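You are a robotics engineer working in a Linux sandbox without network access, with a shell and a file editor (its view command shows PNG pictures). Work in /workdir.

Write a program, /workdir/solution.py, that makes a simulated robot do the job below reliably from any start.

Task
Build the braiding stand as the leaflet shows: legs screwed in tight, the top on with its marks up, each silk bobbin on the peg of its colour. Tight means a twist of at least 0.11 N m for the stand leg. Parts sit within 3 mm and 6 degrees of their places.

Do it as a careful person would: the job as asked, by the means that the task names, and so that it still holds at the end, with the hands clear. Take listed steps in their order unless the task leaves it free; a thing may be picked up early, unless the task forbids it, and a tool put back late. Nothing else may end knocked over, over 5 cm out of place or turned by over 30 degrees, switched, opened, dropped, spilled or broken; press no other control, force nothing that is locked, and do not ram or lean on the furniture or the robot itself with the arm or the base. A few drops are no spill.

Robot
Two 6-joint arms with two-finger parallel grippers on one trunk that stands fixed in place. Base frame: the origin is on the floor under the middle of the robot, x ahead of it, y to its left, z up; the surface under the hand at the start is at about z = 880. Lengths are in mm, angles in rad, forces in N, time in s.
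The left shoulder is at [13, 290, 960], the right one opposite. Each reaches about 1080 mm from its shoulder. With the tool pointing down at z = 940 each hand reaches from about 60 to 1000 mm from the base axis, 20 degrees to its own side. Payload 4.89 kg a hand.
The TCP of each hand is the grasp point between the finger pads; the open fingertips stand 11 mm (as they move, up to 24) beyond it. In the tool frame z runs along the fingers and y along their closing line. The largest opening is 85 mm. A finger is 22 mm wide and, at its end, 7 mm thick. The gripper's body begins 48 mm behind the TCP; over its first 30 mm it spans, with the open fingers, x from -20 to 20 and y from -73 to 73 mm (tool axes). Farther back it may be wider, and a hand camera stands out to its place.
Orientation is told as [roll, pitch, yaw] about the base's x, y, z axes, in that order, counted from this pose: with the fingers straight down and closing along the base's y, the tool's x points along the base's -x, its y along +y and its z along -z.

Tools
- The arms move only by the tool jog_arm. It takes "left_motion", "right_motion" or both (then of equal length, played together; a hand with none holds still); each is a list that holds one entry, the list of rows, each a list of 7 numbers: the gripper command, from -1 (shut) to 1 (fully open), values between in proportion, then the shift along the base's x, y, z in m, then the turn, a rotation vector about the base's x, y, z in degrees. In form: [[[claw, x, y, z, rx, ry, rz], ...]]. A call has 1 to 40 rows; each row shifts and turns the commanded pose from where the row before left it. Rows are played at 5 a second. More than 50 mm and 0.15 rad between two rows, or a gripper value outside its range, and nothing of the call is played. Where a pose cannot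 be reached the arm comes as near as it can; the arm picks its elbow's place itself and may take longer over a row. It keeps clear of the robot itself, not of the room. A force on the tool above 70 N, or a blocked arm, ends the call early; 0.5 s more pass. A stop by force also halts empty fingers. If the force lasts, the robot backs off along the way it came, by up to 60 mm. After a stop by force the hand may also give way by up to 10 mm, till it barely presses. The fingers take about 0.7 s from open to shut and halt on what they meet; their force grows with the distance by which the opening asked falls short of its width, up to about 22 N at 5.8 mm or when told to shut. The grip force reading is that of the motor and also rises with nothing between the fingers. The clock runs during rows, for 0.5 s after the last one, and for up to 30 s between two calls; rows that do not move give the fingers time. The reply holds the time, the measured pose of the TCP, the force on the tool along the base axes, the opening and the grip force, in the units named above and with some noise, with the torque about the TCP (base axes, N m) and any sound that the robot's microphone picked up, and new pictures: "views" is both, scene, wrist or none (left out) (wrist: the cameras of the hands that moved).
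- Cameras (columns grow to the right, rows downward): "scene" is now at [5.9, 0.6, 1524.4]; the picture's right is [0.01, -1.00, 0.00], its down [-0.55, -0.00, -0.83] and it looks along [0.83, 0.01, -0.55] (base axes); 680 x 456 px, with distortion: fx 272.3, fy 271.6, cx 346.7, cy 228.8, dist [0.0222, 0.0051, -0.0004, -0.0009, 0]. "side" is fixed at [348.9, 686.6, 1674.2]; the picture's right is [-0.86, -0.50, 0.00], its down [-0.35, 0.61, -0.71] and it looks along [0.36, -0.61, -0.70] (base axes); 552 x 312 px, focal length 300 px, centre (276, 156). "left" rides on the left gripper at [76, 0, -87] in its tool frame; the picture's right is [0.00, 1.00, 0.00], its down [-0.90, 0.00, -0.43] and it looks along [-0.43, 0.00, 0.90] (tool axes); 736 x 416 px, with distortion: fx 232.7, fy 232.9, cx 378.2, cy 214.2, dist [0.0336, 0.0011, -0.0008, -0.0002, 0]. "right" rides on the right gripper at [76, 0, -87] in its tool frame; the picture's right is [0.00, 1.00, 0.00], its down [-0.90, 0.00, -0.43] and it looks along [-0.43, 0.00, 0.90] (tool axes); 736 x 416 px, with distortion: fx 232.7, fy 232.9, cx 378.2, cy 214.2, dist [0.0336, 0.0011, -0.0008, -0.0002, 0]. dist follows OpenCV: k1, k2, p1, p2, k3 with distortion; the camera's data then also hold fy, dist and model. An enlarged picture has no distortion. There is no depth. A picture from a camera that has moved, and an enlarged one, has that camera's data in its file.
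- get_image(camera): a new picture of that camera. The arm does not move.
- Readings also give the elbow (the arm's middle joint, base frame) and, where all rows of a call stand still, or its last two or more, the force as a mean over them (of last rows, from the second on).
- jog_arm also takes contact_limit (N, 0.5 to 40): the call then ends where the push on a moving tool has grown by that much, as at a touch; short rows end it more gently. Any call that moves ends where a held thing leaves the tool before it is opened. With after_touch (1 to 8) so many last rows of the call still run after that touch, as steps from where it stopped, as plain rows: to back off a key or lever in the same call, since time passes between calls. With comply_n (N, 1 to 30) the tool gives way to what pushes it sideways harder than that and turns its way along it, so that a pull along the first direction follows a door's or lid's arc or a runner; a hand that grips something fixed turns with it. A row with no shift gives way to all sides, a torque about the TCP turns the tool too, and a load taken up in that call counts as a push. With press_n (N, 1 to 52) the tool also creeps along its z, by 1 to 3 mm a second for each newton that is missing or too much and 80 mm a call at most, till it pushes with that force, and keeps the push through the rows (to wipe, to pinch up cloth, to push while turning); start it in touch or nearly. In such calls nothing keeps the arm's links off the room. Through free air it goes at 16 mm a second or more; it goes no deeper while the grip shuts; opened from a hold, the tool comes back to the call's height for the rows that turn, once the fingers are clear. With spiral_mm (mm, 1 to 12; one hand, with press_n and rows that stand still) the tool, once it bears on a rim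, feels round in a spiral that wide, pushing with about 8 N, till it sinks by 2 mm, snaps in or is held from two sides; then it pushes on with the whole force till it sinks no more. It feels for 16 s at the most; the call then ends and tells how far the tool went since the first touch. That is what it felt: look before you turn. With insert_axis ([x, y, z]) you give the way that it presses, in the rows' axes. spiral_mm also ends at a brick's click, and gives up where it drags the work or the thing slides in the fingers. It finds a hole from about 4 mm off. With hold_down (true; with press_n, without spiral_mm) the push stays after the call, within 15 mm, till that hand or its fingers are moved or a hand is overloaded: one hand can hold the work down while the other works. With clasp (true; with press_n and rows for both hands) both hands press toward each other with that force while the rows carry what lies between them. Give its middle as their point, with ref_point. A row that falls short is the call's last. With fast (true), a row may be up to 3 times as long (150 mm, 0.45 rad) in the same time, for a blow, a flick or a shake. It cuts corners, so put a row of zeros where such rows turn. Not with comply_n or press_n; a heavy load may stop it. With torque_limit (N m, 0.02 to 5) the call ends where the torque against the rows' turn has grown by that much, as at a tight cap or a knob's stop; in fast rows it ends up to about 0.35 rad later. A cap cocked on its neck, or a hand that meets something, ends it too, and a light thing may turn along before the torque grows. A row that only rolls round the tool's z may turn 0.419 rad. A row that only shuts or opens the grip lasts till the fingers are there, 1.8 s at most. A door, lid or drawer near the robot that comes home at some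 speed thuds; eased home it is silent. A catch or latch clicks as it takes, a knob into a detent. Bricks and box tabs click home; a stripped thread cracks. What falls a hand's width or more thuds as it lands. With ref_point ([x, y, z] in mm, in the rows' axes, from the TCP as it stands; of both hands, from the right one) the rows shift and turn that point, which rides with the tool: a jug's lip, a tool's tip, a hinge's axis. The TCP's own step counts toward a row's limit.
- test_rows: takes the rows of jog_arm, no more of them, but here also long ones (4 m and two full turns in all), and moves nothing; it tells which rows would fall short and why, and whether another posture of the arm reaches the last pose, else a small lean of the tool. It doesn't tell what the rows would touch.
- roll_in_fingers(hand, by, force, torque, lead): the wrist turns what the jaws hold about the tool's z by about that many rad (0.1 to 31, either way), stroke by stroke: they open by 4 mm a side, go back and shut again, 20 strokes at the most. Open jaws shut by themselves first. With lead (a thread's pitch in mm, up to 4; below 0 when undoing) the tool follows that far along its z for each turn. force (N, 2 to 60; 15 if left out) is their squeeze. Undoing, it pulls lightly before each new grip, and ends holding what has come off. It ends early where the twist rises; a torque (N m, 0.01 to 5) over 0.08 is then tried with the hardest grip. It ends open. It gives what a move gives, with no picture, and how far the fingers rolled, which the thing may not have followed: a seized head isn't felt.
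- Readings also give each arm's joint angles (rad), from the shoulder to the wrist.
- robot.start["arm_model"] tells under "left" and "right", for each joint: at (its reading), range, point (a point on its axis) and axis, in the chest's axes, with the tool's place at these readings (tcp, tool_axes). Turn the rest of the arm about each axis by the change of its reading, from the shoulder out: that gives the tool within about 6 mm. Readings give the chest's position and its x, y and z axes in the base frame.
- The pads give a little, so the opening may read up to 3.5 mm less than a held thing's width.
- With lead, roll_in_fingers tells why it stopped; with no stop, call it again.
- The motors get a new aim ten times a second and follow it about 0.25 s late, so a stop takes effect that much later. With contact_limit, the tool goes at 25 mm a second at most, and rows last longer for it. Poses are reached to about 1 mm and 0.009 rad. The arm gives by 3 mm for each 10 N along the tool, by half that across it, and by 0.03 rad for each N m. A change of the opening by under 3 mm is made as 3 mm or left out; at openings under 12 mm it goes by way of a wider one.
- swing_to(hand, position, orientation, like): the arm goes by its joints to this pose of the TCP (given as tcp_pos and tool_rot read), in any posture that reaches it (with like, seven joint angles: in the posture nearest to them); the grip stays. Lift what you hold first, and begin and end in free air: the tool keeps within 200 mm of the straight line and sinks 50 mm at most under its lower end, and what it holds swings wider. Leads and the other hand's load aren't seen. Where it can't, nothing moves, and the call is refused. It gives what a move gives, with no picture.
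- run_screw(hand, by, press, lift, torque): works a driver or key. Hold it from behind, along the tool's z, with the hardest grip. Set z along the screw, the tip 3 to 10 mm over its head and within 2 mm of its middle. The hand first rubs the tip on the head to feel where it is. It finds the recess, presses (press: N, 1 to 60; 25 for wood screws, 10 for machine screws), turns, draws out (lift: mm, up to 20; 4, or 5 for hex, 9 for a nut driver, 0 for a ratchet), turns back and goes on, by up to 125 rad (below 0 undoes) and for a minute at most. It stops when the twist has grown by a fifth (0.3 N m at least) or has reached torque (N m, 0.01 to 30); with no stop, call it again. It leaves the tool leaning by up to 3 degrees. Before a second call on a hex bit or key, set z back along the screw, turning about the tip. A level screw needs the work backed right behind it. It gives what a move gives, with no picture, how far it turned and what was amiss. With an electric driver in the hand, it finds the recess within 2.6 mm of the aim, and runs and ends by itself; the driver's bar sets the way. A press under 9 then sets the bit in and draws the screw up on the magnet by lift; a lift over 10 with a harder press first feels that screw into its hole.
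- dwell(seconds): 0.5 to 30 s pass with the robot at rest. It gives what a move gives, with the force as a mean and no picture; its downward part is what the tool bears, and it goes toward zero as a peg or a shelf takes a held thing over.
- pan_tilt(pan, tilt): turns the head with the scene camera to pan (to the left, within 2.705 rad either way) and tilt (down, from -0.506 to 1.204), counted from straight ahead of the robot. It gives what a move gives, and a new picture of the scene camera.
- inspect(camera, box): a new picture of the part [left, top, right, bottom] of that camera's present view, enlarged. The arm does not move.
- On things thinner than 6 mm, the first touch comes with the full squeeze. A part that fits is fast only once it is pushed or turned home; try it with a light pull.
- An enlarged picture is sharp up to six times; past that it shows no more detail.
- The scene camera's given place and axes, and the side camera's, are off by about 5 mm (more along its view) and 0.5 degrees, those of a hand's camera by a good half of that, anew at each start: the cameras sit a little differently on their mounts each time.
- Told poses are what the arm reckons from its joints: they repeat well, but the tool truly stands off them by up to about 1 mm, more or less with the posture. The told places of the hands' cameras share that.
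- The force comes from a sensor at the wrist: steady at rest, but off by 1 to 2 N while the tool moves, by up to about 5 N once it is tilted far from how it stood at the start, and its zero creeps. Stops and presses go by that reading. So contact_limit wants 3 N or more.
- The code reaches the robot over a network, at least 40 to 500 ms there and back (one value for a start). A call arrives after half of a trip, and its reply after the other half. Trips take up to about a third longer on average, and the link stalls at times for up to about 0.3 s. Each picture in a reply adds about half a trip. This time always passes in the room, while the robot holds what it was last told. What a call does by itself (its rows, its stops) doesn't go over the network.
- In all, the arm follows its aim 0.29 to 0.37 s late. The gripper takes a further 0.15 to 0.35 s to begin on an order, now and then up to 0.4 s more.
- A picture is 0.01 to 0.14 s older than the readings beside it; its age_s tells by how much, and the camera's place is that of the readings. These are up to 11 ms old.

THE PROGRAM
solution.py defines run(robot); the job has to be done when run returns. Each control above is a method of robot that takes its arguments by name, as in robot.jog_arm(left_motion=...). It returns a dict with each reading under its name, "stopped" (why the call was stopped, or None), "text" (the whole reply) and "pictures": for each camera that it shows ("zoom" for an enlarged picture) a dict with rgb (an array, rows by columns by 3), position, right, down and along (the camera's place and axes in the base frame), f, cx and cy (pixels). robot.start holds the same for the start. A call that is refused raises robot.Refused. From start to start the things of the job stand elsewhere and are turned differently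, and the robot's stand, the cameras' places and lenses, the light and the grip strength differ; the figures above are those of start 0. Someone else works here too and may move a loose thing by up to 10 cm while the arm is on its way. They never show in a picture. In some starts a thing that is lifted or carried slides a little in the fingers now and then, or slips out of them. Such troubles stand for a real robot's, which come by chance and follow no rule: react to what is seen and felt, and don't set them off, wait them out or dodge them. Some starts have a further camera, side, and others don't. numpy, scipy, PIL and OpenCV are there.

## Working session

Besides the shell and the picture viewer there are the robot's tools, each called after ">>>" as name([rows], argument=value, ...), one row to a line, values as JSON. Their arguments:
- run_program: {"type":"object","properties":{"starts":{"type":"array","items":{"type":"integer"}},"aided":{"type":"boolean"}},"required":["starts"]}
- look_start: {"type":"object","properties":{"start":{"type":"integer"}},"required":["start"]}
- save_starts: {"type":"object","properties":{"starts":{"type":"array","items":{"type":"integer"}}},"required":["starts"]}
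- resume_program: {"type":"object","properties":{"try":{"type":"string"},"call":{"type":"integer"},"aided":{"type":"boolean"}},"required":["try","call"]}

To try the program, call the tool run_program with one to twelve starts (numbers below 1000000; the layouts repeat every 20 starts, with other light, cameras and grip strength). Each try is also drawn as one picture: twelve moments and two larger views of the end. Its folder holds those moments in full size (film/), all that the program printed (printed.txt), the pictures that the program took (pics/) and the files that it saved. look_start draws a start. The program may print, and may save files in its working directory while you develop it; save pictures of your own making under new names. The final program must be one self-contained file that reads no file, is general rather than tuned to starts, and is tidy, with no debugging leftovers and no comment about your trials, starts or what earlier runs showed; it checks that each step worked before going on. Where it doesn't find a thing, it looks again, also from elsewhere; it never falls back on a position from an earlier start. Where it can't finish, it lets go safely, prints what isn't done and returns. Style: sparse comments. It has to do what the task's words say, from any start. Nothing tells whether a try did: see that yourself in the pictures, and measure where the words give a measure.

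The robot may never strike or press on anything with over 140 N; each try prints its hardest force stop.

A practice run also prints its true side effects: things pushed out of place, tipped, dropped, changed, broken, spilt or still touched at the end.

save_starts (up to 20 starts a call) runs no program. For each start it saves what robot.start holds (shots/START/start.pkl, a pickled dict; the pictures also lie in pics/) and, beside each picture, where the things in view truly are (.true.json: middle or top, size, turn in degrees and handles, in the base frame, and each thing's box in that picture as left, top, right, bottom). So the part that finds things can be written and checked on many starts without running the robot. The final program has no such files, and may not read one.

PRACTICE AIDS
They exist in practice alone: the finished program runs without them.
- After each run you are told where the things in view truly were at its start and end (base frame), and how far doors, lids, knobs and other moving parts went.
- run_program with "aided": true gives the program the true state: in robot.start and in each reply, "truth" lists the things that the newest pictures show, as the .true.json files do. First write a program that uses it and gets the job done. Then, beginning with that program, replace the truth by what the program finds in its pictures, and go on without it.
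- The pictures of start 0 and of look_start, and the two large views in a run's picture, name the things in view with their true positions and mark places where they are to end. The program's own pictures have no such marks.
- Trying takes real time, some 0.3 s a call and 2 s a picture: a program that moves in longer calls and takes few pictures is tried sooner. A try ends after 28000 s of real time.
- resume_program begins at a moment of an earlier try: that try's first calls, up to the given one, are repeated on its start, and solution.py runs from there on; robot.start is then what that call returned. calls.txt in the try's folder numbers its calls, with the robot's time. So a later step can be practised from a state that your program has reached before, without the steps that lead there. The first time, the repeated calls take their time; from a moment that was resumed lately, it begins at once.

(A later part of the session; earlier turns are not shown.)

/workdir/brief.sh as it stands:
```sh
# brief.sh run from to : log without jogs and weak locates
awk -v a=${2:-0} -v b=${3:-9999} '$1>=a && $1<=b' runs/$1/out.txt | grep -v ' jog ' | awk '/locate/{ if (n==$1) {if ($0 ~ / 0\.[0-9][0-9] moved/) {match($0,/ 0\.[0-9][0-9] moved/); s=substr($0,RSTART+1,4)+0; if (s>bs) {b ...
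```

```bash
cd /workdir; cat src/a_geo.py src/b_parts.py
```

```text
"""Builds the braiding stand: four legs, the top, then each bobbin on the peg of its colour.

Lengths are in mm and angles in rad, in the robot's base frame.
"""
import copy
import heapq

import cv2
import numpy as np
from scipy.spatial.transform import Rotation

X, Y, Z = np.eye(3)
DOWN = np.diag([-1.0, 1.0, -1.0])
RANDOM = np.random.default_rng(0)


# ---------------------------------------------------------------- geometry

def unit(v):
    return v / np.maximum(np.linalg.norm(v, axis=-1, keepdims=True), 1e-9)


def length(v):
    return np.linalg.norm(v, axis=-1)


def turn(rotvec):
    return Rotation.from_rotvec(rotvec).as_matrix()


def rotvec(R):
    return Rotation.from_matrix(R).as_rotvec()


def swing(a, b):
    """The shortest rotation that takes direction a to direction b."""
    axis = np.cross(a, b)
    return turn(unit(axis) * np.arctan2(length(axis), np.dot(a, b)))


def heading(angle):
    return np.stack([np.cos(angle), np.sin(angle), np.zeros_like(angle)], -1)


def circle(n):
    return np.arange(n) * 2 * np.pi / n


def wrap(angle, period=2 * np.pi):
    return (angle + period / 2) % period - period / 2


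class Pose:
    def __init__(self, t, R=np.eye(3)):
        self.t, self.R = np.zeros(3) + t, np.array(R, float)

    def __call__(self, points):
        return np.asarray(points, float) @ self.R.T + self.t

    def __matmul__(self, other):
        return Pose(self(other.t), self.R @ other.R)

    def __add__(self, shift):
        return Pose(self.t + shift, self.R)

    def inv(self):
        return Pose(-self.R.T @ self.t, self.R.T)

    def local(self, points):
        return (points - self.t) @ self.R

    @property
    def axis(self):
        return self.R[:, 2]

    @property
    def yaw(self):
        return np.arctan2(self.R[1, 0], self.R[0, 0])

    @property
    def tilt(self):
        return np.arccos(np.clip(self.R[2, 2], -1, 1))

    @property
    def flat(self):
        return abs(wrap(self.tilt, np.pi / 2)) < 0.05


def level(t, yaw=0.0):
    return Pose(t, turn(Z * yaw))


# ---------------------------------------------------------------- the parts

# hue and its tolerance in degrees, least and most saturation
COLOURS = {
    'red': (-1, 11, 0.36, 1.1), 'yellow': (49, 9.5, 0.54, 1.1), 'green': (124, 25, 0.23, 1.1),
    'blue': (221, 14, 0.32, 1.1), 'dark': (23, 7, 0.14, 0.74), 'light': (35.5, 7, 0.2, 0.63),
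    'grey': (0, 360, -1, 0.23),
}
CORNERS = np.array([[-1, 1, 0], [1, 1, 0], [1, -1, 0], [-1, -1, 0]], float)
SILKS = ('red', 'blue', 'yellow', 'green')
IS, NOT, AROUND = range(3)


def spiral(n):
    return (np.arange(n) + 0.5) / n, heading(np.arange(n) * 2.39996)


def disc(r0, r1, z, n, centre=0, up=1):
    s, out = spiral(n)
    return out * np.sqrt(r0 ** 2 + s * (r1 ** 2 - r0 ** 2))[:, None] + Z * z + centre, np.tile(Z * up, (n, 1))


def tube(r, z0, z1, n):
    s, out = spiral(n)
    return out * r + Z * (z0 + s * (z1 - z0))[:, None], out


def rim(r, z, gap, n, up=1):
    s, out = spiral(n)
    normals = out * np.sqrt(1 - s ** 2)[:, None] + Z * up * s[:, None]
    return out * r + Z * z + normals * gap, normals


def sheet(half_x, half_y, nx, ny, centre=0):
    points = np.array([[x, y, 0] for x in np.linspace(-half_x, half_x, nx) for y in np.linspace(-half_y, half_y, ny)])
    return points + centre, np.tile(Z, (len(points), 1))


def border(half_x, half_y, nx, ny, centre=0):
    return join(sheet(half_x, half_y, 2, ny, centre), sheet(half_x, half_y, nx, 2, centre))


def ring(r, z, n, centre=0, facing=None):
    """Points and tangents of a circle; with an eye point, only the arc that faces it."""
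    out = heading(circle(n))
    points = out * r + Z * z + centre
    keep = np.ones(n, bool) if facing is None else (unit(facing - points) * out).sum(1) > 0.08
    return points[keep], np.cross(Z, out)[keep]


def line(a, b, n):
    return np.linspace(a, b, n), np.tile(unit(np.subtract(b, a)), (n, 1))


def flanks(eye, r, z0, z1, n):
    aside = np.arccos(min(1, r / max(length(eye[:2]), 1e-6)))
    sides = heading(np.arctan2(eye[1], eye[0]) + np.array([-aside, aside])) * r
    return join(*(line(side + Z * z0, side + Z * z1, n) for side in sides))


def rectangle(half_x, half_y, nx, ny, centre=0, corner=15):
    return join(*(line(s * half_x * X - (half_y - corner) * Y + centre, s * half_x * X + (half_y - corner) * Y + centre, ny)
                  for s in (-1, 1)),
                *(line(s * half_y * Y - (half_x - corner) * X + centre, s * half_y * Y + (half_x - corner) * X + centre, nx)
                  for s in (-1, 1)))


def block(eye, half_x, half_y, height, nx, ny, centre=0):
    """The silhouette of a block whose upper face lies at centre."""
    points, tangents = rectangle(half_x, half_y, nx, ny, centre, 6)
    outward = np.sign(points - centre) * (X + Y - np.abs(tangents))
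    return points - Z * height * (((eye - points) * outward).sum(1, keepdims=True) > 0), tangents


def join(*pieces):
    return tuple(np.concatenate(column) for column in zip(*pieces))


def moved(pose, points, directions):
    return pose(points), directions @ pose.R.T


def balls(points, radius):
    return np.c_[points, np.full(len(points), radius)]


def slant(point, lean, back=0):
    """A tool pose that points at point from back mm away, leaning by so many degrees."""
    R = turn(Y * np.radians(lean)) @ DOWN
    return Pose(point - back * R[:, 2], R)


def lying(tilt, height, n):
    return [(turn(Z * yaw) @ turn(Y * np.radians(tilt)), height) for yaw in circle(n)]


class Grasps:
    """Tool poses in a part's frame with their costs; each is tried all round the part's axis."""

    def __init__(self, opening, width, kinds):
        self.opening, self.width = opening, width
        self.tools = [level(0, yaw) @ tool for tool, _ in kinds for yaw in circle(24)]
        self.t, self.R = np.array([tool.t for tool in self.tools]), np.array([tool.R for tool in self.tools])
        self.costs = np.repeat([cost for _, cost in kinds], 24)


class Part:
    """skin: what colour shows where. outline: the edges seen from an eye point.
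    solids: boxes (centre, three half sizes) and cylinders (centre, radius and half height).
    rests: the ways it can lie, each a rotation and the height of its middle.
    ends: the turns that leave it the same. lookalikes: those that leave it nearly so.
    rise: how far above a grasp the hand hovers. hover: how far above its seat the part does."""
    pose = seat = grasp = taken_from = None
    done = sought = False
    marks = []
    middle = np.zeros(3)
    probes = np.zeros((1, 3))
    balls = np.zeros((0, 4))
    reaches = (4, 2.5, 1.5, 0.8)
    ends = lookalikes = (Pose(0),)
    wobble = twisting = 0.0
    last_seen = np.array([650, 80, 900.0])

    @property
    def centre(self):
        return self.pose(self.middle)

    def bottom(self, pose):
        """The height of a round part's lowest point in this pose."""
        centre, (radius, half) = self.solids[0]
        return pose(centre)[2] - half * abs(np.cos(pose.tilt)) - radius * np.sin(pose.tilt)

    def way_up(self, pose):
        """The direction from which the fingers come to the part in this pose."""
        return Z

    def covers(self, point):
        return False

    def lose(self):
        if self.pose:
            self.last_seen = self.centre * [1, 1, 0] + Z * 900
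        self.pose = self.seat = None
        self.done = False

    def obstacles(self):
        return [(self.pose @ Pose(centre), np.array(half, float)) for centre, half in self.solids]


class Base(Part):
    """Its origin is the middle of its upper face."""
    name, colour, radius = 'base', 'dark', 110
    thickness = 24
    holes = CORNERS * 37
    pegs = dict(zip(SILKS, CORNERS * [36, 102, 0]))
    skin = [('dark', IS, *join(sheet(64, 66, 4, 4), sheet(66, 122, 2, 7), sheet(6, 124, 2, 7))),
            ('dark', NOT, *border(84, 144, 5, 9)),
            *((colour, IS, *disc(11, 20, 0, 14, peg)) for colour, peg in pegs.items())]
    solids = [([0, 0, -12], [70, 130, 12]), *((peg + Z * 13, [4, 13]) for peg in pegs.values())]
    rests, step, probes = lying(0, 24, 24), 12, CORNERS * 50

    def outline(self, eye):
        return join(rectangle(70, 130, 15, 30), *(ring(4.1, 0.2, 14, hole) for hole in self.holes),
                    *(ring(21, 0.2, 40, peg) for peg in self.pegs.values()))


class Board(Part):
    """Its origin is the middle of its upper face."""
    name, colour, radius = 'board', 'grey', 450
    thickness = 12
    rack = np.array([100.0, -280, 18])
    slots = rack + np.outer([90, 30, -30, -90], Y)
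    skin = [('grey', IS, *border(136, 428, 7, 18)), ('grey', NOT, *sheet(3, 420, 2, 18, [-158, 0, -12])),
            ('grey', NOT, *sheet(135, 452, 10, 2)), ('grey', NOT, *sheet(3, 150, 2, 8, [158, 270, 0])),
            ('light', IS, *sheet(15, 108, 2, 8, rack))]
    solids = [([0, 0, -6], [148, 441, 6]), (rack - Z * 9, [22, 115, 9])]
    balls = balls(sheet(15, 108, 3, 18, rack - Z * 9)[0], 9)
    reaches = (12, 8, 5, 2.5, 1.2)

    def outline(self, eye):
        return join(block(eye, 147.5, 440.5, 12, 15, 40), block(eye, 22, 115, 18, 4, 20, self.rack),
                    *(ring(4.5, 0, 12, slot) for slot in self.slots))


class Leaflet(Part):
    """A card on an easel; its origin is the middle of its front foot."""
    name, colour, radius = 'leaflet', 'grey', 250
    face = Pose([76.5, 0, 132.5], turn(-Y * np.pi / 3))
    skin = [('grey', IS, *moved(face, *join(sheet(140, 3, 14, 2, Y * 201), sheet(60, 3, 8, 2, [80, -201, 0])))),
            ('grey', IS, *moved(face, *sheet(3, 200, 2, 20, X * 143))),
            ('grey', NOT, *moved(face, *sheet(5, 200, 2, 20, X * 170))),
            ('grey', NOT, *moved(face, *sheet(140, 4, 14, 2, Y * 221))),
            ('grey', NOT, *moved(face, *sheet(70, 4, 10, 2, [70, -221, 0])))]
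    reaches = (12, 8, 5, 2.5, 1.2)

    def outline(self, eye):
        return moved(self.face, *rectangle(153, 210, 25, 25))

    def obstacles(self):
        return [(self.pose @ self.face @ Pose(Z * -60), np.array([153, 210, 60.0]))]

    def hides(self, eye, point):
        a, b = (self.pose @ self.face).local(np.array([eye, point]))
        return a[2] > 0 > b[2] and (np.abs(a + (b - a) * a[2] / (a[2] - b[2]))[:2] < [153, 210]).all()


class Leg(Part):
    """Its origin is the middle of the foot: the stud lies below, the tenon ends 166 above."""
    name, colour, radius = 'leg', 'light', 100
    middle = Z * 80.0
    skin = [('light', IS, *tube(10, 3, 147, 70)),
            ('light', IS, *join(tube(4, 153, 163, 10), tube(11, 135, 149, 16))),
            ('light', AROUND, *tube(16, 10, 150, 110)),
            ('light', AROUND, *join(rim(12, 0, 5, 40, -1), tube(11, 159, 166, 12), rim(5, 166, 5, 16)))]
    solids = [(Z * 75, [12, 75]), (Z * 78, [5, 88])]
    balls = np.r_[balls(np.outer(np.linspace(10, 140, 10), Z), 13), balls([Z * 161, Z * -5], 5)]
    rests = lying(0, 84, 1) + lying(90, 12, 24) + lying(72, 32, 16) + lying(108, 32, 16) + lying(40, 68, 12)
    lookalikes = (Pose(0), Pose(Z * 152, turn(X * np.pi)))
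    step, probes = 10, np.outer([-60, 0, 60], Z)
    in_line = [Grasps(44, 24, [(slant(Z * 125, 0), 0)])]
    aslant = [(slant(Z * 122, side * lean, back), 8 + lean ** 2 / 200) for side in (-1, 1)
              for lean, back in ((20, 4), (35, 20), (45, 20), (55, 20))]
    across = [(slant(Z * height, side * lean, 15.5 + abs(lean - 90) / 4), 8 + abs(height - 75) / 10 + abs(lean - 90) / 10)
              for side in (-1, 1) for height in (25, 50, 75, 105, 130) for lean in (70, 90, 110)]
    grasps = in_line + [Grasps(44, 24, aslant + across), Grasps(35, 24, [(tool, cost + 4) for tool, cost in aslant + across])]
    rise, hover, force = 78, 36, 4
    wobble = 0.02
    loose_height, lead, travel = 5, 1.25 / (2 * np.pi), 8 * np.pi
    screwed, attempts = 0.0, 0

    def outline(self, eye):
        pieces = [flanks(eye, 12, 1, 16, 8), flanks(eye, 10.5, 32, 88, 12), flanks(eye, 12, 103, 149, 14),
                  flanks(eye, 5, 152, 163, 4), ring(12, 0, 40, facing=eye if eye[2] > 0 else None),
                  ring(12, 150, 40, facing=eye if eye[2] < 150 else None)]
        if eye[2] > 190:
            pieces += [ring(5, 164, 16), ring(3, 166, 10)]
        return join(*pieces)


class Top(Part):
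    """Its origin is the middle of the marked face."""
    name, colour, radius = 'top', 'dark', 85
    middle = Z * -9.0
    skin = [('dark', IS, *join(disc(33, 44, 0, 20), disc(60, 72, 0, 40))),
            ('dark', NOT, *disc(0, 9, -9, 8)),
            ('dark', AROUND, *join(rim(74, 0, 5, 70), rim(74, -18, 5, 70, -1), tube(79, -18, 0, 30)))]
    marks = [('pale', IS, np.concatenate([heading(circle(4)) * r for r in (55, 58, 61, 67)]), np.tile(Z, (16, 1))),
             ('hole', IS, *join(*(disc(0, 4, 0, 5, hole) for hole in Base.holes)))]
    solids = [(middle, [74, 9])]
    balls = np.r_[balls(heading(circle(28)) * 65 + middle, 9.5), balls(heading(circle(14)) * 42 + middle, 9.5)]
    rests, step, probes = lying(0, 9, 1) + lying(22, 34, 8) + lying(50, 62, 10), 10, heading(circle(4)) * 55
    grasps = [Grasps(72, 55, [(slant([0, side * 46.5, 5.5], 0), 0) for side in (-1, 1)])]
    rise, hover, force = 38, 42, 10
    wobble, twisting = 0.005, 0.02

    def way_up(self, pose):
        return pose.axis

    def covers(self, point):
        local = self.pose.local(point) if self.pose else Z
        return -70 < local[2] < -18 and length(local[:2]) < 55

    def outline(self, eye):
        return join(ring(74, 0, 72), ring(21.9, 0, 30), ring(74, -18, 72, facing=eye),
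                    *(ring(5.4, 0, 16, hole) for hole in Base.holes))


class Bobbin(Part):
    radius = 32
    solids = [([0, 0, 0], [18, 20])]
    balls = np.r_[balls([heading(a) * 11 + Z * z for a in circle(8) for z in (-13, 13)], 7), balls([[0, 0, 0]], 18)]
    rests, step = lying(0, 20, 1) + lying(90, 18, 12)[:6], 8
    ends = (Pose(0), Pose(0, turn(X * np.pi)))
    by_side = [(end @ slant(Z, lean, 12), abs(lean + 15) / 25)
               for end in ends for lean in (-55, -45, -33, -22, -12, 0, 12, 22, 33, 45, 55)]
    by_side += [(end @ slant(Z * 10, lean, 14), 9) for end in ends for lean in (-55, -45, -33, 33, 45, 55)]
    by_ends = [(Pose(0, turn(X * side * np.pi / 2)) @ slant(0 * Z, 0, back), back / 3)
               for side in (-1, 1) for back in (10, 20)]
    grasps = [Grasps(54, 36, by_side), Grasps(45, 36, [(tool, cost + 3) for tool, cost in by_side]),
              Grasps(54, 40, by_ends)]
    rise, hover, force = 50, 48, 10
    wobble = 0.01

    def __init__(self, colour):
        self.name, self.colour = colour + ' bobbin', colour
        self.skin = [(colour, IS, *tube(18, -11, 11, 60)),
                     ('light', IS, *join(tube(18, 14, 19, 20), tube(18, -19, -14, 20),
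                                         disc(7, 17, 20, 16), disc(7, 17, -20, 16, up=-1))),
                     (colour + ' light', AROUND, *join(tube(22, -20, 20, 50), rim(18, 20, 4, 40), rim(18, -20, 4, 40, -1)))]

    def outline(self, eye):
        pieces = [flanks(eye, 18, -18, 18, 10), ring(18, 12.5, 40, facing=eye), ring(18, -12.5, 40, facing=eye)]
        for end in (-1, 1):
            if eye[2] * end > 20 + 0.15 * length(eye):
                pieces += [ring(17.9, 20 * end, 40), ring(5.4, 20 * end, 16)]
            else:
                pieces.append(ring(17.9, 20 * end, 40, facing=eye))
        return join(*pieces)


class Tenons(Part):
    """The upper ends of the four legs, in the frame of the base."""
    name, radius = 'legs', 0
    middle = Z * 155.0
    skin = [('light', IS, *join(*(moved(Pose(hole), *tube(4, 153, 163, 12)) for hole in Base.holes)))]

    def outline(self, eye):
        return join(*(moved(Pose(hole), *join(ring(12, 150, 30), ring(5, 164, 14), ring(3, 166, 10),
                                              flanks(eye - hole, 5, 152, 163, 4))) for hole in Base.holes))
```

```bash
cd /workdir; cat src/d_arm.py src/e_hand.py; cat devtail.py
```

```text
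# ---------------------------------------------------------------- arms and paths

TWIST = 2.95
SIGHT = np.array([-0.17, 0, 0.985])  # a line of sight of the hand's camera that is well clear of the fingers


def hand_balls(opening):
    """Spheres that cover the gripper and its camera, in the tool frame."""
    half = opening / 2
    tip = np.sqrt(57.5 ** 2 - (half - 5.7) ** 2) - 33
    finger = np.array([(x, half + 3.7, tip - back, 4) for x in (-7.5, 0, 7.5) for back in (3, 12, 22, 33)]
                      + [(0, half + 7.5, tip - back, 7.5) for back in (14, 25, 35)]
                      + [(x, half + y, tip - back, 12) for x in (-8, 8) for y, back in ((8, 47), (20, 50))]
                      + [(0, half / 2 + 35, tip / 2 - 60, 15), (0, 47, -76, 19), (0, 22, -75, 21)])
    body = [(0, 0, -105, 42), (0, 0, -140, 46), (0, 0, -175, 48), (0, 0, -210, 50),
            (78, 0, -97, 23), (52, 0, -115, 20), (-40, 0, -95, 25), (-40, 0, -115, 25)]
    return np.r_[finger, finger * [1, -1, 1, 1], body]


def carried(spheres, t, R):
    """The spheres at each of many poses."""
    centres = t[:, None] + spheres[:, :3] @ R.transpose(0, 2, 1)
    return np.concatenate([centres, np.broadcast_to(spheres[:, 3:], centres.shape[:2] + (1,))], -1)


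def placed(spheres, pose):
    return np.c_[pose(spheres[:, :3]), spheres[:, 3]]


def gaps(spheres, obstacles, far=50):
    """The clearance, up to far, between each set of spheres and each obstacle."""
    result = np.full((len(spheres), len(obstacles)), float(far))
    low = (spheres[..., :3] - spheres[..., 3:]).min(0)
    high = (spheres[..., :3] + spheres[..., 3:]).max(0)
    for k, (pose, half) in enumerate(obstacles):
        extent = np.abs(pose.R) @ half[[0, -2, -1]] + far
        near = spheres[:, ((low < pose.t + extent) & (high > pose.t - extent)).all(1)]
        if near.size:
            p = np.abs(pose.local(near[..., :3]))
            d = (p if len(half) == 3 else np.stack([length(p[..., :2]), p[..., 2]], -1)) - half
            distance = length(np.maximum(d, 0)) + np.minimum(d.max(-1), 0) - near[..., 3]
            result[:, k] = np.minimum(distance.min(1), far)
    return result


def unpack(states):
    """Tool poses from states: position, lean about x and y, and yaw."""
    return states[:, :3], turn(states[:, 3:] * [1, 1, 0]) @ turn(states[:, 3:] * Z) @ DOWN


def sweep(states):
    """Roughly how far the hand's parts travel between these states."""
    steps = np.diff(states, axis=0)
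    return np.maximum(length(steps[:, :3]), 130 * length(steps[:, 3:]))


def resample(states, spans):
    """States spread evenly, at most one unit apart, along a line whose pieces have these spans."""
    marks = np.r_[0, np.cumsum(spans + 1e-9)]
    stops = np.linspace(0, marks[-1], int(np.ceil(marks[-1])) + 1)
    return np.stack([np.interp(stops, marks, column) for column in states.T], 1)


def waypoints(a, b, count=130):
    """States that a way from a to b might pass: close round each of them, and scattered between."""
    shifts = [Z * rise for rise in (25, 50, 85, 130, 190)]
    shifts += [(heading(angle) + Z * slope) * far for angle in circle(10) for far, slope in ((40, 1), (70, 0.3), (110, 1))]
    shifts = np.c_[shifts, np.zeros((len(shifts), 3))]
    progress = RANDOM.uniform(-0.1, 1.1, (count, 1)) + RANDOM.normal(size=(count, 2)).repeat(3, 1) * 0.2
    between = a + (b - a) * np.clip(progress, 0, 1)
    between[:, :2] += RANDOM.normal(size=(count, 2)) * 130
    between[:, 2] += RANDOM.uniform(0, 230, count)
    return np.r_[a + shifts, b + shifts, between]


def shortest_way(states, passable, height_cost):
    """A* from the first state to the second; a step is tested only when its turn has come."""
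    steps = states[:, None] - states
    distance = np.maximum(length(steps[..., :3]), 130 * length(steps[..., 3:]))
    height = (states[:, None, 2] + states[:, 2]) / 2 - states[:, 2].min()
    cost = distance * (1 + height_cost * height) + 20
    ways, spent, queue = {}, {}, [(0, 0, 0)]
    for _ in range(1500):
        while queue and queue[0][1] in ways:
            heapq.heappop(queue)
        if not queue:
            break
        _, node, parent = heapq.heappop(queue)
        if node == 0 or passable(states[parent], states[node]):
            ways[node], spent[node] = ways.get(parent, []) + [node], spent.get(parent, 0) + cost[parent, node]
            if node == 1:
                return states[ways[node]]
            for other in set(range(len(states))) - set(ways):
                heapq.heappush(queue, (spent[node] + cost[node, other] + 1.2 * distance[other, 1], other, node))
    return None


class Arm:
    def __init__(self, root):
        self.root = np.array(root, float)
        self.side = np.sign(root[1])

    def solve(self, t, R):
        """For tool poses: the reach to spare, the wrist's twist, the arm's bearing and spheres for its links."""
        wrist = t - 242 * R[..., 2]
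        out = wrist - self.root
        bearing = np.arctan2(out[:, 1], out[:, 0]) + self.side * np.arcsin(134 / np.maximum(length(out[:, :2]), 134))
        across = heading(bearing + np.pi / 2)
        back = unit(np.cross(across, R[..., 2]))
        twist = np.arctan2((np.cross(R[..., 0], back) * R[..., 2]).sum(1), (R[..., 0] * back).sum(1))
        knuckle = wrist + 100 * back
        forearm = knuckle + self.side * 134 * across
        links = np.stack([wrist, knuckle, (knuckle + forearm) / 2, forearm], 1)
        spheres = np.concatenate([links, np.full((len(t), 4, 1), 62)], -1)
        spare = np.minimum(817 - length(forearm - self.root), 450 * (1.02 - self.side * bearing))
        return spare, twist, bearing, spheres

    def twist(self, pose):
        return self.solve(pose.t[None], pose.R[None])[1][0]

    def state(self, pose):
        lean = swing(-Z, pose.axis)
        _, twist, bearing, _ = self.solve(pose.t[None], pose.R[None])
        about = twist[0] + bearing[0]
        return np.r_[pose.t, rotvec(lean)[:2], about + wrap(Pose(0, lean.T @ pose.R @ DOWN).yaw - about)]

    def strain(self, t, R, spheres, obstacles, clutter, rise):
        """What it costs to come straight to these tool poses from rise away; infinite where it can't be done."""
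        cost = np.zeros(len(t))
        for lift in np.outer(np.linspace(0, 1, 5), rise):
            fit = np.flatnonzero(np.isfinite(cost) & (R[:, 2, 2] < -0.5))
            spare, twist, _, links = self.solve(t[fit] + lift, R[fit])
            able = (spare > 5) & (np.abs(twist) < TWIST)
            fit, worst = fit[able], np.full(len(t), np.inf)
            if len(fit):
                body = np.concatenate([carried(spheres, t[fit] + lift, R[fit]), links[able]], 1)
                gap = gaps(body, obstacles, 16)
                here = (((16 - gap) / 6) ** 2).sum(1) + (16 - gaps(body, clutter, 16)).sum(1) / 40
                worst[fit] = np.where(gap.min(1) > 0.8, here + np.clip(6 - spare[able] / 15, 0, 6), np.inf)
            cost = np.maximum(cost, worst)
        return cost

    def route(self, start, goal, spheres, obstacles, loaded):
        """Tool poses, one for each row, that lead round the obstacles; None if no way is found."""
        def inspect(states):
            t, R = unpack(states)
            spare, twist, bearing, links = self.solve(t, R)
            unwound = np.abs(twist + bearing - states[:, 5]) < 2
            able = (spare > 2) & (np.abs(twist) < 3.03) & unwound
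            return able, gaps(np.concatenate([carried(spheres, t, R), links], 1), obstacles)

        def free(states):
            able, gap = inspect(states)
            return able & (gap >= needed).all(1)

        def passable(a, b):
            way = np.array([a, b])
            return all(free(resample(way, sweep(way) / stride + 0.5)).all() for stride in (50, 7))

        ends = np.array([self.state(start), self.state(goal)])
        for margin in (24, 10):
            needed = np.minimum(margin, inspect(ends)[1].min(0) - 1)
            stops = waypoints(*ends)
            way = shortest_way(np.r_[ends, stops[free(stops)]], passable, loaded / 300)
            if way is not None:
                states = resample(way, sweep(way) / 7)
                stride = np.clip(8 + 0.8 * inspect(states)[1].min(1), 8, 32 if loaded else 45)
                spans = np.maximum(sweep(states) / stride[1:], length(np.diff(states[:, 3:], axis=0)) / 0.125)
                return [Pose(t, R) for t, R in zip(*unpack(resample(states, spans)[1:]))]
        return None


# ---------------------------------------------------------------- hands

class Trouble(Exception):
    """Something went wrong that a new attempt may mend."""


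class Hand:
    """pose is where the tool is and aim where it was told to be; grip is the pose of its load in the tool frame."""

    def __init__(self, robot, name):
        start = robot.start
        self.robot, self.name = robot, name
        self.arm = Arm(np.add(start['chest position'], start['arm_model'][name]['point'][0]))
        self.camera = Camera(robot, name)
        self.load = self.grip = None
        self.read(start)
        self.aim, self.opening = self.pose, self.width
        self.eye = self.pose.inv() @ camera_pose(start['pictures'][name])
        self.rest = Pose([330, 520 * self.arm.side, 1200], DOWN)

    def read(self, reply):
        self.width = reply[self.name + '_grip_width']
        self.force, self.torque = (np.array(reply[self.name + key]) for key in ('_force', '_torque'))
        R = Rotation.from_euler('xyz', reply[self.name + '_tool_rot']).as_matrix() @ DOWN
        self.stand(Pose(reply[self.name + '_tcp_pos'], R))

    def stand(self, pose):
        self.pose = pose
        if self.load:
            self.load.pose = pose @ self.grip

    def hold(self, part):
        """Notes how the part sits; a round one is counted as turned with its x along the fingers."""
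        along = self.pose.axis @ part.pose.R
        if length(along[:2]) > 0.15 and not part.marks:
            part.pose = part.pose @ level(0, np.arctan2(along[1], along[0]))
        self.load, self.grip = part, self.pose.inv() @ part.pose

    def play(self, poses, **limits):
        """Goes through the poses, one to a row, and tells why it stopped early, if it did."""
        claw = np.clip(self.opening / 42.5 - 1, -1, 1)
        rows = [[float(v) for v in (claw, *(b.t - a.t) / 1000, *np.degrees(rotvec(b.R @ a.R.T)))]
                for a, b in zip([self.aim, *poses], poses)]
        self.aim, stopped = poses[-1], None
        while rows and not stopped:
            reply = self.robot.jog_arm(**{self.name + '_motion': [rows[:40]]}, **limits)
            rows, stopped = rows[40:], reply['stopped']
            self.read(reply)
        if stopped or length(self.pose.t - self.aim.t) > 5:
            self.aim = self.pose
        if self.load and self.width < self.load.grasp.width - 7:
            self.read(self.robot.dwell(seconds=1))
            if self.width < 6:
                part, self.load = self.load, None
                part.lose()
                raise Trouble(f'the {part.name} slipped out of the fingers')
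        return stopped

    def line(self, start, goal, stride):
        change = rotvec(goal.R @ start.R.T)
        rows = int(max(length(goal.t - start.t) / stride, length(change) / 0.1)) + 1
        return [Pose(start.t + (goal.t - start.t) * k / rows, turn(change * k / rows) @ start.R)
                for k in range(1, rows + 1)]

    def slide(self, goal, stride=15):
        return self.play(self.line(self.aim, goal, stride))

    def lower(self, goal, force, beyond=0, up=Z):
        """Comes straight down to goal, or a little beyond, unless something is in the way.
        Gives the height that is left."""
        height = (self.aim.t - goal.t) @ up
        above, last, end = (goal + up * step for step in (height, min(8, height), -beyond))
        self.play(self.line(self.aim, above, 4) + self.line(above, last, 5) + self.line(last, end, 3), contact_limit=force)
        return (self.pose.t - goal.t) @ up

    def fingers(self, opening):
        self.opening = opening
        return self.play([self.aim] * 2)

    def look(self, points=None, margin=0):
        """A view from the hand's camera with the gripper left out; enlarged, if points are given."""
        view = self.camera.wide() if points is None else self.camera.close(self.pose @ self.eye, points, margin)
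        self.stand(view.told @ self.eye.inv())
        self.aim = self.pose
        return view.without(placed(hand_balls(self.width), self.pose))


# ================================================================ development logging
import pickle, time, sys, traceback
np.set_printoptions(precision=2, suppress=True, linewidth=200)
LIMIT, CLOCK = 14, 1150
INJECT = True
_S = dict(truth=[], clock=0, n=0, out=None, job=None)
def say(*a):
    print('%4d %6.1f' % (_S['n'], _S['clock']), *a, file=_S['out'] or sys.stdout, flush=True)
class Logged:
    def __init__(s, robot):
        s.robot = robot; s.start = robot.start; s.Refused = robot.Refused; s.f = open('log.pkl', 'wb')
        s.dump('start', {}, robot.start)
    def dump(s, name, kw, r):
        pickle.dump(dict(n=_S['n'], name=name, kw=kw, at=time.time(), reply={k: (v if k != 'pictures' else {a: {x: y for x, y in b.items() if x != 'rgb'} for a, b in v.items()}) for k, v in r.items()}), s.f); s.f.flush()
    def __getattr__(s, name):
        def call(**kw):
            _S['n'] += 1
            if _S['clock'] > CLOCK: raise RuntimeError('too long')
            if name == 'jog_arm' and _S.get('drop'):
                key = next(k for k in kw if k.endswith('_motion')); rows = [list(w) for w in kw[key][0]]; k, claw = _S.pop('drop'); k = int(k * len(rows))
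                rows = (rows + [[-1, 0, 0, 0, 0, 0, 0]] * 4)[:min(40, k + 4)]
                for w in rows[max(0, min(k, 36) - 1):]: w[0] = claw
                say('INJECTED DROP at row', k, 'of', len(kw[key][0]))
                s.jog_arm(**{key: [rows]}); r = dict(s.jog_arm(**{key: [[[-1, 0, 0, 0, 0, 0, 0]] * 2]})); r['stopped'] = 'injected'
                return r
            try: r = getattr(s.robot, name)(**kw)
            except s.Refused as e:
                say('REFUSED', name, e); s.dump(name, kw, dict(refused=str(e))); raise
            s.dump(name, kw, r); seen(name, kw, r)
            return r
        return call
def seen(name, kw, r):
    _S['clock'] = r.get('clock', _S['clock'])
    t = r.get('truth')
    if t: _S['truth'] = t['things'] if isinstance(t, dict) else t
    if name == 'jog_arm':
        h = 'left' if 'left_motion' in kw else 'right'
        ex = [l for l in r['text'].split('\n') if l and not l.startswith(('left_', 'right_', 'chest', 'head', 'clock', 'left j', 'right j', 'stopped'))]
        say('    jog', h[0], len(kw[h + '_motion'][0]), np.array(r[h + '_tcp_pos']), 'q%.2f' % r[h + '_joint angles'][6], 'F', np.array(r[h + '_force']), 'Tz', r[h + '_torque'][2], 'w', r[h + '_grip_width'], (r['stopped'] or '')[:90], str(ex)[:150] if ex else '')
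def err(part, pose):
    name = {Top: 'round stand top', Bobbin: 'silk bobbin', Leg: 'stand leg', Base: 'braiding stand base', Tenons: 'braiding stand base'}.get(type(part))
    c = pose({Leg: Z * 78, Base: Z, Tenons: Z}.get(type(part), part.middle))
    ts = [t for t in _S['truth'] if t['name'] == name]
    s = '%s tilt %.1f yaw %.1f' % (c.round(1), np.degrees(pose.tilt), np.degrees(pose.yaw))
    if ts:
        t = min(ts, key=lambda t: length(t['centre'] - c)); s += ' ERR %s (tilt %s yaw %s)' % ((c - t['centre']).round(1), t['tilt'], t['yaw'])
    return s
_locate = locate
def locate(views, part, guess, doubt, *a, **k):
    pose, score = _locate(views, part, guess, doubt, *a, **k)
    say('      locate', part.name, '%.2f' % score, 'moved %.1f' % length(pose(part.middle) - guess(part.middle)), err(part, pose))
    return pose, score
def _trace(cls, name):
    f = getattr(cls, name)
    def g(self, *a, **k):
        _S['job'] = self
        if name == 'note':
            _S['notes'] = _S.get('notes', 0) + 1
            if _S['notes'] > LIMIT: say('ABORT', *a); raise RuntimeError('too many troubles')
        say(' ' * (0 if name in ('fit', 'fit_leg', 'survey', 'note') else 2) + name.upper(), *[getattr(x, 'name', x) for x in a if isinstance(x, (Part, Hand, Exception, np.ndarray))])
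        r = f(self, *a, **k)
        if name == 'calibrate': say('   mount', a[0].camera.mount * [1, 1, 1, 57.3, 57.3, 57.3], err(self.base, self.base.pose))
        if name in ('find', 'confirm'): say('   found', a[0].name, a[0].pose and err(a[0], a[0].pose))
        if name == 'pick': say('   picked', r.name, 'lean %.0f' % np.degrees(np.arccos(min(1, -r.pose.axis[2]))), 'grip', r.grip.t)
        if name == 'sight_load': say('   grip', a[0].grip.t, a[0].grip.axis)
        return r
    setattr(cls, name, g)
_move = Bench.move
def move(self, hand, goal, opening=None):
    part = hand.load
    if INJECT and part and length(goal.t - hand.aim.t) > 40:
        if 'rng' not in _S:
            _S['rng'] = np.random.default_rng(int(abs(self.robot.start['pictures']['left']['f']) * 1000) + int(self.robot.start['pictures']['scene']['rgb'].sum())); _S['drops'] = []; _S['legs'] = _S['rng'].integers(0, 3)
        kind = type(part); n = _S['drops'].count(kind)
        if n < {Leg: _S['legs'], Top: 1, Bobbin: 2}[kind] and _S['rng'].uniform() < {Leg: 0.45, Top: 0.6, Bobbin: 0.4}[kind]:
            for other in self.hands:
                if other is not hand: self.park(other)
            _S['drops'].append(kind); _S['drop'] = _S['rng'].uniform(), (hand.width + 16) / 42.5 - 1
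    return _move(self, hand, goal, opening)
Bench.move = move
for _n in 'survey calibrate find confirm sight sight_base sight_load sight_legs take pick set_down screw let_go fit fit_leg review retreat put_away note'.split(): _trace(Job, _n)
_run = run
def run(robot):
    _S['out'] = open('out.txt', 'w'); t0 = time.time()
    try: _run(Logged(robot))
    except Exception:
        say(traceback.format_exc()); print(traceback.format_exc()[-600:])
    print('clock', _S['clock'], 'calls', _S['n'], 'real %.0f' % (time.time() - t0))
```

```bash
cd /workdir; for n in 108 110 100 103 109 105; do echo == $n; grep 'NOTE\|INJECT' runs/012_start$n/out.txt | cut -c1-140; done; cat sim2.py; cat tm.py
```

```text
== 108
  28   68.2 INJECTED DROP at row 0 of 9
  31   73.5 NOTE the leg slipped out of the fingers
  49  114.5 INJECTED DROP at row 2 of 4
  52  120.1 NOTE the leg slipped out of the fingers
 245  542.7 NOTE the blue bobbin is held so that it cannot be set down
 246  544.4 NOTE no hand can bring the blue bobbin to its place
 247  546.5 NOTE no hand can bring the blue bobbin to its place
 248  548.5 NOTE no hand can bring the blue bobbin to its place
 248  548.5 NOTE no hand can bring the blue bobbin to its place
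 248  548.5 NOTE no hand can bring the blue bobbin to its place
 248  548.5 NOTE no hand can bring the blue bobbin to its place
 275  607.8 INJECTED DROP at row 15 of 21
 278  619.3 NOTE the green bobbin slipped out of the fingers
 286  641.4 NOTE no hand can bring the green bobbin to its place
 287  644.5 NOTE no hand can bring the green bobbin to its place
 287  644.5 NOTE no hand can bring the green bobbin to its place
 287  644.5 NOTE no hand can bring the green bobbin to its place
== 110
  60  164.6 INJECTED DROP at row 7 of 15
  63  173.3 NOTE the leg slipped out of the fingers
  86  232.0 NOTE no hand can take the leg where it is
  87  234.9 NOTE no hand can bring the leg to its place
 128  341.1 INJECTED DROP at row 6 of 17
 131  349.2 NOTE the leg slipped out of the fingers
 179  474.7 NOTE no hand can bring the leg to its place
 179  474.7 NOTE no hand can bring the leg to its place
 179  474.7 NOTE no hand can bring the leg to its place
 179  474.7 NOTE no hand can bring the leg to its place
 179  474.7 NOTE no hand can bring the leg to its place
 179  474.7 NOTE no hand can bring the leg to its place
 179  474.7 NOTE no hand can bring the leg to its place
== 100
  29   67.6 INJECTED DROP at row 6 of 9
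  32   74.7 NOTE the leg slipped out of the fingers
  47  109.3 NOTE the leg has moved
  52  117.3 NOTE the leg has moved
 198  475.4 INJECTED DROP at row 8 of 15
 201  483.4 NOTE the top slipped out of the fingers
 258  588.7 INJECTED DROP at row 6 of 12
 261  596.1 NOTE the red bobbin slipped out of the fingers
 297  660.8 NOTE the yellow bobbin slipped out of the fingers
== 103
 171  401.4 NOTE the red bobbin slipped out of the fingers
 182  414.8 INJECTED DROP at row 8 of 27
 185  421.8 NOTE the red bobbin slipped out of the fingers
 198  440.8 INJECTED DROP at row 0 of 7
 201  446.5 NOTE the red bobbin slipped out of the fingers
 215  472.0 NOTE the red bobbin slipped out of the fingers
== 109
  60  146.4 INJECTED DROP at row 12 of 13
  63  154.7 NOTE the leg slipped out of the fingers
  80  195.9 NOTE the leg slipped out of the fingers
 200  486.1 INJECTED DROP at row 3 of 12
 203  492.9 NOTE the top slipped out of the fingers
 259  598.9 NOTE the red bobbin slipped out of the fingers
 270  613.8 INJECTED DROP at row 9 of 19
 273  621.7 NOTE the red bobbin slipped out of the fingers
 290  660.8 NOTE the red bobbin slipped out of the fingers
 305  684.9 INJECTED DROP at row 16 of 17
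 308  694.1 NOTE the red bobbin slipped out of the fingers
== 105
  96  226.8 INJECTED DROP at row 5 of 13
  99  233.6 NOTE the leg slipped out of the fingers
 114  262.1 INJECTED DROP at row 5 of 11
 117  268.4 NOTE the leg slipped out of the fingers
 237  528.0 INJECTED DROP at row 10 of 24
 240  536.8 NOTE the red bobbin slipped out of the fingers
 282  620.7 INJECTED DROP at row 3 of 9
 285  627.1 NOTE the yellow bobbin slipped out of the fingers
 347  752.5 NOTE the yellow bobbin does not go into its place
 395  852.9 NOTE the yellow bobbin does not go into its place
 443  955.4 NOTE the yellow bobbin does not go into its place
 491 1055.9 NOTE the yellow bobbin does not go into its place
# planning after drops: the part is put at a random resting pose just before its turn
from sim import *
import collections
def rest(j,part,xy,az,tilts):
    best=None;obs=j.obstacles(part)
    for tilt in tilts:
        R=turn(Z*az)@turn(Y*np.radians(tilt));zs=np.arange(1010,880,-1.)
        t=np.c_[np.tile(xy,(len(zs),1)),zs]-R@part.middle
        g=gaps(carried(part.balls,t,np.tile(R,(len(zs),1,1))),obs).min(1);bad=np.flatnonzero(g<-1.01)
        if len(bad) and bad[0]>0 and (best is None or zs[bad[0]-1]<best[0]): best=(zs[bad[0]-1],Pose(t[bad[0]-1],R))
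class D(J):
    def drop(s,part,near,tilts,far):
        for _ in range(500):
            p=rest(s,part,near[:2]+s.rng.normal(size=2)*(far+_/3),s.rng.uniform(0,6.3),tilts)
            if p and p(part.middle)[2]<(950 if part is not s.top else 945) and p(part.middle)[0]<s.leaflet.pose.t[0]+(0 if abs(p(part.middle)[1]-s.leaflet.pose.t[1])<230 else 100): break
        part.pose=p;s.out.append('{%s %s t%.0f a%.0f}'%(part.name[:3],(part.centre-s.base.pose.t).round(),np.degrees(p.tilt),np.degrees(np.arctan2(p.axis[1],p.axis[0]))))
    def fit_leg(s,hole):
        k=sum(l.done for l in s.legs)
        if s.what==k:
            s.what=None;l=min((l for l in s.legs if not l.done),key=lambda l:length(l.pose.t-s.base.pose.t));u=s.rng.uniform();s.drop(l,l.pose.t*u+(1-u)*s.base.pose(hole),np.arange(50,131,2),60)
        Job.fit_leg(s,hole)
    def fit(s,part,seats):
        if s.what==4 and part is s.top or s.what is not None and s.what>4 and sum(b.done for b in s.bobbins)==s.what-5 and part is not s.top:
            s.what=None;u=s.rng.uniform();near=part.pose.t*u+(1-u)*s.base.pose(seats[0].t)
            s.drop(part,near,[s.rng.uniform(0,45)] if part is s.top else [90] if s.rng.uniform()<.7 else [0],30 if part is s.top else 60)
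        Job.fit(s,part,seats)
def go2(n,seed,what):
    D.what=what;j=D(Fake(n));j.n=n;j.rng=np.random.default_rng(seed);j.shift=lambda B:np.zeros(3);t0=time.time();j.build()
    o=''.join(j.out);i=o.find('{');ok=all(p.done for p in j.loose)
    print(n,seed,what,'ok  ' if ok else 'FAIL',o[i:i+(85 if ok else 150)],'%.0fs'%(time.time()-t0),flush=True);return j
if __name__=='__main__':
    a,b=map(int,sys.argv[1:3]);ws=list(map(int,sys.argv[3:]))
    for seed in range(a,b): go2(seed%20,seed,ws[seed%len(ws)])
import pickle,sys
def load(run):
    f=open(f'runs/{run}/log.pkl','rb');L=[]
    while True:
        try: L.append(pickle.load(f))
        except EOFError: return L
if __name__=='__main__':
    L=load(sys.argv[1]);c=0
    for a,b in zip(L,L[1:]):
        k=b['reply'].get('clock',c)
        print('%d%s %.0f/%.1f'%(b['n'],b['name'][0],b['at']-a['at'],k-c),end='; ');c=k
```

```bash
cd /workdir; sh brief.sh 012_start108 222 290; ls runs/012_start108 runs/012_start108/film | head -40
```

```text
 223 500.4 SIGHT left top
 224 500.4 locate top 0.79 moved 0.1 [ 649.8 64.2 1075.1] tilt 0.0 yaw -1.5 ERR [-0.2 -0.8 0.1] (tilt 0 yaw 91.0)
 224 500.4 FIT red bobbin
 224 500.4 TAKE red bobbin
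 224 500.4 PICK red bobbin
 225 506.5 SIGHT left red bobbin
 226 506.5 locate red bobbin 0.94 moved 1.5 [ 625.4 -121.9 912.3] tilt 0.3 yaw 0.0 ERR [-0.6 1.1 0.3] (tilt 0 yaw 171.0)
 228 510.1 locate red bobbin 0.93 moved 0.2 [ 625.4 -122. 912.5] tilt 0.3 yaw 0.0 ERR [-0.6 1. 0.5] (tilt 0 yaw 171.0)
 229 512.0 picked left lean 22 grip [ 0.13 -0.94 12.81]
 230 513.7 SIGHT_LOAD left
 231 513.7 locate red bobbin 0.92 moved 1.1 [ 625.5 -122.4 959.7] tilt 0.0 yaw -135.5 ERR [-0.5 0.6 0.7] (tilt 0 yaw 171.0)
 231 513.7 grip [ 0.17 0.12 12.92] [-0.38 -0. -0.93]
 231 513.7 SET_DOWN left base
 232 520.9 SIGHT_LOAD left
 233 520.9 locate red bobbin 0.91 moved 0.1 [612.9 165.9 985.5] tilt 0.0 yaw -104.6 ERR [-1.1 0.9 0.5] (tilt 0 yaw -158.0)
 233 520.9 grip [ 0.25 0.13 12.84] [-0.38 -0. -0.93]
 234 520.9 SIGHT_BASE
 234 520.9 locate base 0.83 moved 0.8 [649.3 64.6 917.5] tilt 0.0 yaw 0.3 ERR [-0.7 0.6 0.5] (tilt 0 yaw -89.0)
 235 525.0 LET_GO left red bobbin
 237 528.3 SIGHT left red bobbin
 238 528.3 locate red bobbin 0.86 moved 0.9 [612.9 166.4 936.7] tilt 0.0 yaw -104.6 ERR [-1.1 0.4 0.7] (tilt 0 yaw -158.0)
 238 528.3 FIT blue bobbin
 238 528.3 TAKE blue bobbin
 238 528.3 PICK blue bobbin
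 239 535.0 SIGHT left blue bobbin
 240 535.0 locate blue bobbin 0.77 moved 1.1 [ 748.7 -110.4 911.7] tilt 6.9 yaw -0.2 ERR [-0.3 0.6 -0.3] (tilt 0 yaw 16.0)
 242 539.0 locate blue bobbin 0.87 moved 1.6 [ 747.6 -111.3 911.7] tilt 0.2 yaw -0.1 ERR [-1.4 -0.3 -0.3] (tilt 0 yaw 16.0)
 243 541.0 picked left lean 62 grip [-2.77 -1.34 11.67]
 244 542.7 SIGHT_LOAD left
 245 542.7 locate blue bobbin 0.88 moved 1.7 [ 748. -111.7 959.5] tilt 0.0 yaw 45.1 ERR [-2. -0.7 -0.5] (tilt 0 yaw 16.0)
 245 542.7 grip [-1.92 0.2 11.73] [ 0.88 -0. -0.47]
 245 542.7 SET_DOWN left base
 245 542.7 NOTE the blue bobbin is held so that it cannot be set down
 245 542.7 RETREAT
 246 544.4 FIT blue bobbin
 246 544.4 NOTE no hand can bring the blue bobbin to its place
 246 544.4 RETREAT
 247 546.5 FIT blue bobbin
 247 546.5 NOTE no hand can bring the blue bobbin to its place
 247 546.5 RETREAT
 248 548.5 FIT blue bobbin
 248 548.5 NOTE no hand can bring the blue bobbin to its place
 248 548.5 RETREAT
 248 548.5 FIT blue bobbin
 248 548.5 NOTE no hand can bring the blue bobbin to its place
 248 548.5 RETREAT
 248 548.5 FIT blue bobbin
 248 548.5 NOTE no hand can bring the blue bobbin to its place
 248 548.5 RETREAT
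 248 548.5 FIT blue bobbin
 248 548.5 NOTE no hand can bring the blue bobbin to its place
 248 548.5 PUT_AWAY
 250 561.3 LET_GO left blue bobbin
 253 571.0 FIT yellow bobbin
 253 571.0 TAKE yellow bobbin
 253 571.0 PICK yellow bobbin
 254 575.4 SIGHT left yellow bobbin
 255 575.4 locate yellow bobbin 0.91 moved 1.2 [843.6 117.6 912.6] tilt 0.3 yaw -0.0 ERR [-0.4 0.6 0.6] (tilt 0 yaw -136.0)
 257 579.0 locate yellow bobbin 0.88 moved 0.4 [843.3 117.4 912.3] tilt 0.3 yaw -0.0 ERR [-0.7 0.4 0.3] (tilt 0 yaw -136.0)
 258 581.0 picked left lean 22 grip [-0.05 -1.15 13.32]
 259 582.7 SIGHT_LOAD left
 260 582.7 locate yellow bobbin 0.89 moved 1.3 [844.1 117.7 960.6] tilt 0.7 yaw -59.4 ERR [-0.9 -0.3 0.6] (tilt 0 yaw -135.0)
 260 582.7 grip [-0. 0.15 13.33] [-0.38 0. -0.93]
 260 582.7 SET_DOWN left base
 261 588.4 SIGHT_LOAD left
 262 588.4 locate yellow bobbin 0.89 moved 0.0 [685.8 -36.7 984.6] tilt 0.7 yaw 60.0 ERR [-0.2 -0.7 0.6] (tilt 1 yaw -16.0)
 262 588.4 grip [ 0. 0.19 13.32] [-0.38 0. -0.93]
 263 588.4 SIGHT_BASE
 263 588.4 locate base 0.85 moved 0.6 [649.7 64.4 917.2] tilt 0.0 yaw 0.4 ERR [-0.3 0.4 0.2] (tilt 0 yaw -89.0)
 264 592.5 LET_GO left yellow bobbin
 266 595.9 SIGHT left yellow bobbin
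 267 595.9 locate yellow bobbin 0.88 moved 1.0 [686.9 -37.4 937. ] tilt 0.3 yaw 60.3 ERR [-0.1 -0.4 1. ] (tilt 0 yaw -15.0)
 267 595.9 FIT green bobbin
 267 595.9 TAKE green bobbin
 267 595.9 PICK green bobbin
 268 600.6 SIGHT left green bobbin
 269 600.6 locate green bobbin 0.93 moved 2.4 [846. 211. 912.2] tilt 0.4 yaw 0.0 ERR [-1. -0. 0.2] (tilt 0 yaw -9.0)
 271 604.1 locate green bobbin 0.83 moved 0.7 [846.3 210.5 912.6] tilt 0.3 yaw 0.0 ERR [-0.7 -0.5 0.6] (tilt 0 yaw -9.0)
 272 606.1 picked left lean 22 grip [-0.06 -0.81 12.34]
 273 607.8 SIGHT_LOAD left
 274 607.8 locate green bobbin 0.84 moved 1.1 [846. 211.5 959.8] tilt 0.0 yaw -0.0 ERR [-1. -0.5 -0.2] (tilt 0 yaw -9.0)
 274 607.8 grip [ 0.43 0.1 12.6 ] [-0.37 -0. -0.93]
 274 607.8 SET_DOWN left base
 275 607.8 INJECTED DROP at row 15 of 21
 278 619.3 NOTE the green bobbin slipped out of the fingers
 278 619.3 RETREAT
 280 622.5 FIND green bobbin
 281 622.5 locate green bobbin 0.92 moved 3.8 [714.9 -95.6 909.6] tilt 90.0 yaw -98.6 ERR [-1.1 -0.6 0.6] (tilt 90 yaw -5.0)
 281 622.5 CONFIRM green bobbin
 286 641.4 locate green bobbin 0.86 moved 1.6 [716.7 -95.9 909.8] tilt 89.8 yaw 80.4 ERR [ 0.7 -0.9 0.8] (tilt 90 yaw -5.0)
 286 641.4 found green bobbin [716.7 -95.9 909.8] tilt 89.8 yaw 80.4 ERR [ 0.7 -0.9 0.8] (tilt 90 yaw -5.0)
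 286 641.4 found green bobbin [716.7 -95.9 909.8] tilt 89.8 yaw 80.4 ERR [ 0.7 -0.9 0.8] (tilt 90 yaw -5.0)
 286 641.4 FIT green bobbin
 286 641.4 NOTE no hand can bring the green bobbin to its place
 286 641.4 RETREAT
 287 644.5 FIT green bobbin
 287 644.5 NOTE no hand can bring the green bobbin to its place
 287 644.5 RETREAT
 287 644.5 FIT green bobbin
 287 644.5 NOTE no hand can bring the green bobbin to its place
 287 644.5 RETREAT
 287 644.5 FIT green bobbin
 287 644.5 NOTE no hand can bring the green bobbin to its place
 287 644.5 RETREAT
 287 644.5 FIT green bobbin
 287 644.5 ABORT no hand can bring the green bobbin to its place
 287 644.5 Traceback (most recent call last):
runs/012_start108:
calls.txt
film
film.png
log.pkl
out.txt
pics
printed.txt
solution.py

runs/012_start108/film:
00_0s.png
01_37s.png
02_70s.png
03_102s.png
04_138s.png
05_172s.png
06_214s.png
07_269s.png
08_339s.png
09_425s.png
10_527s.png
11_645s.png
```

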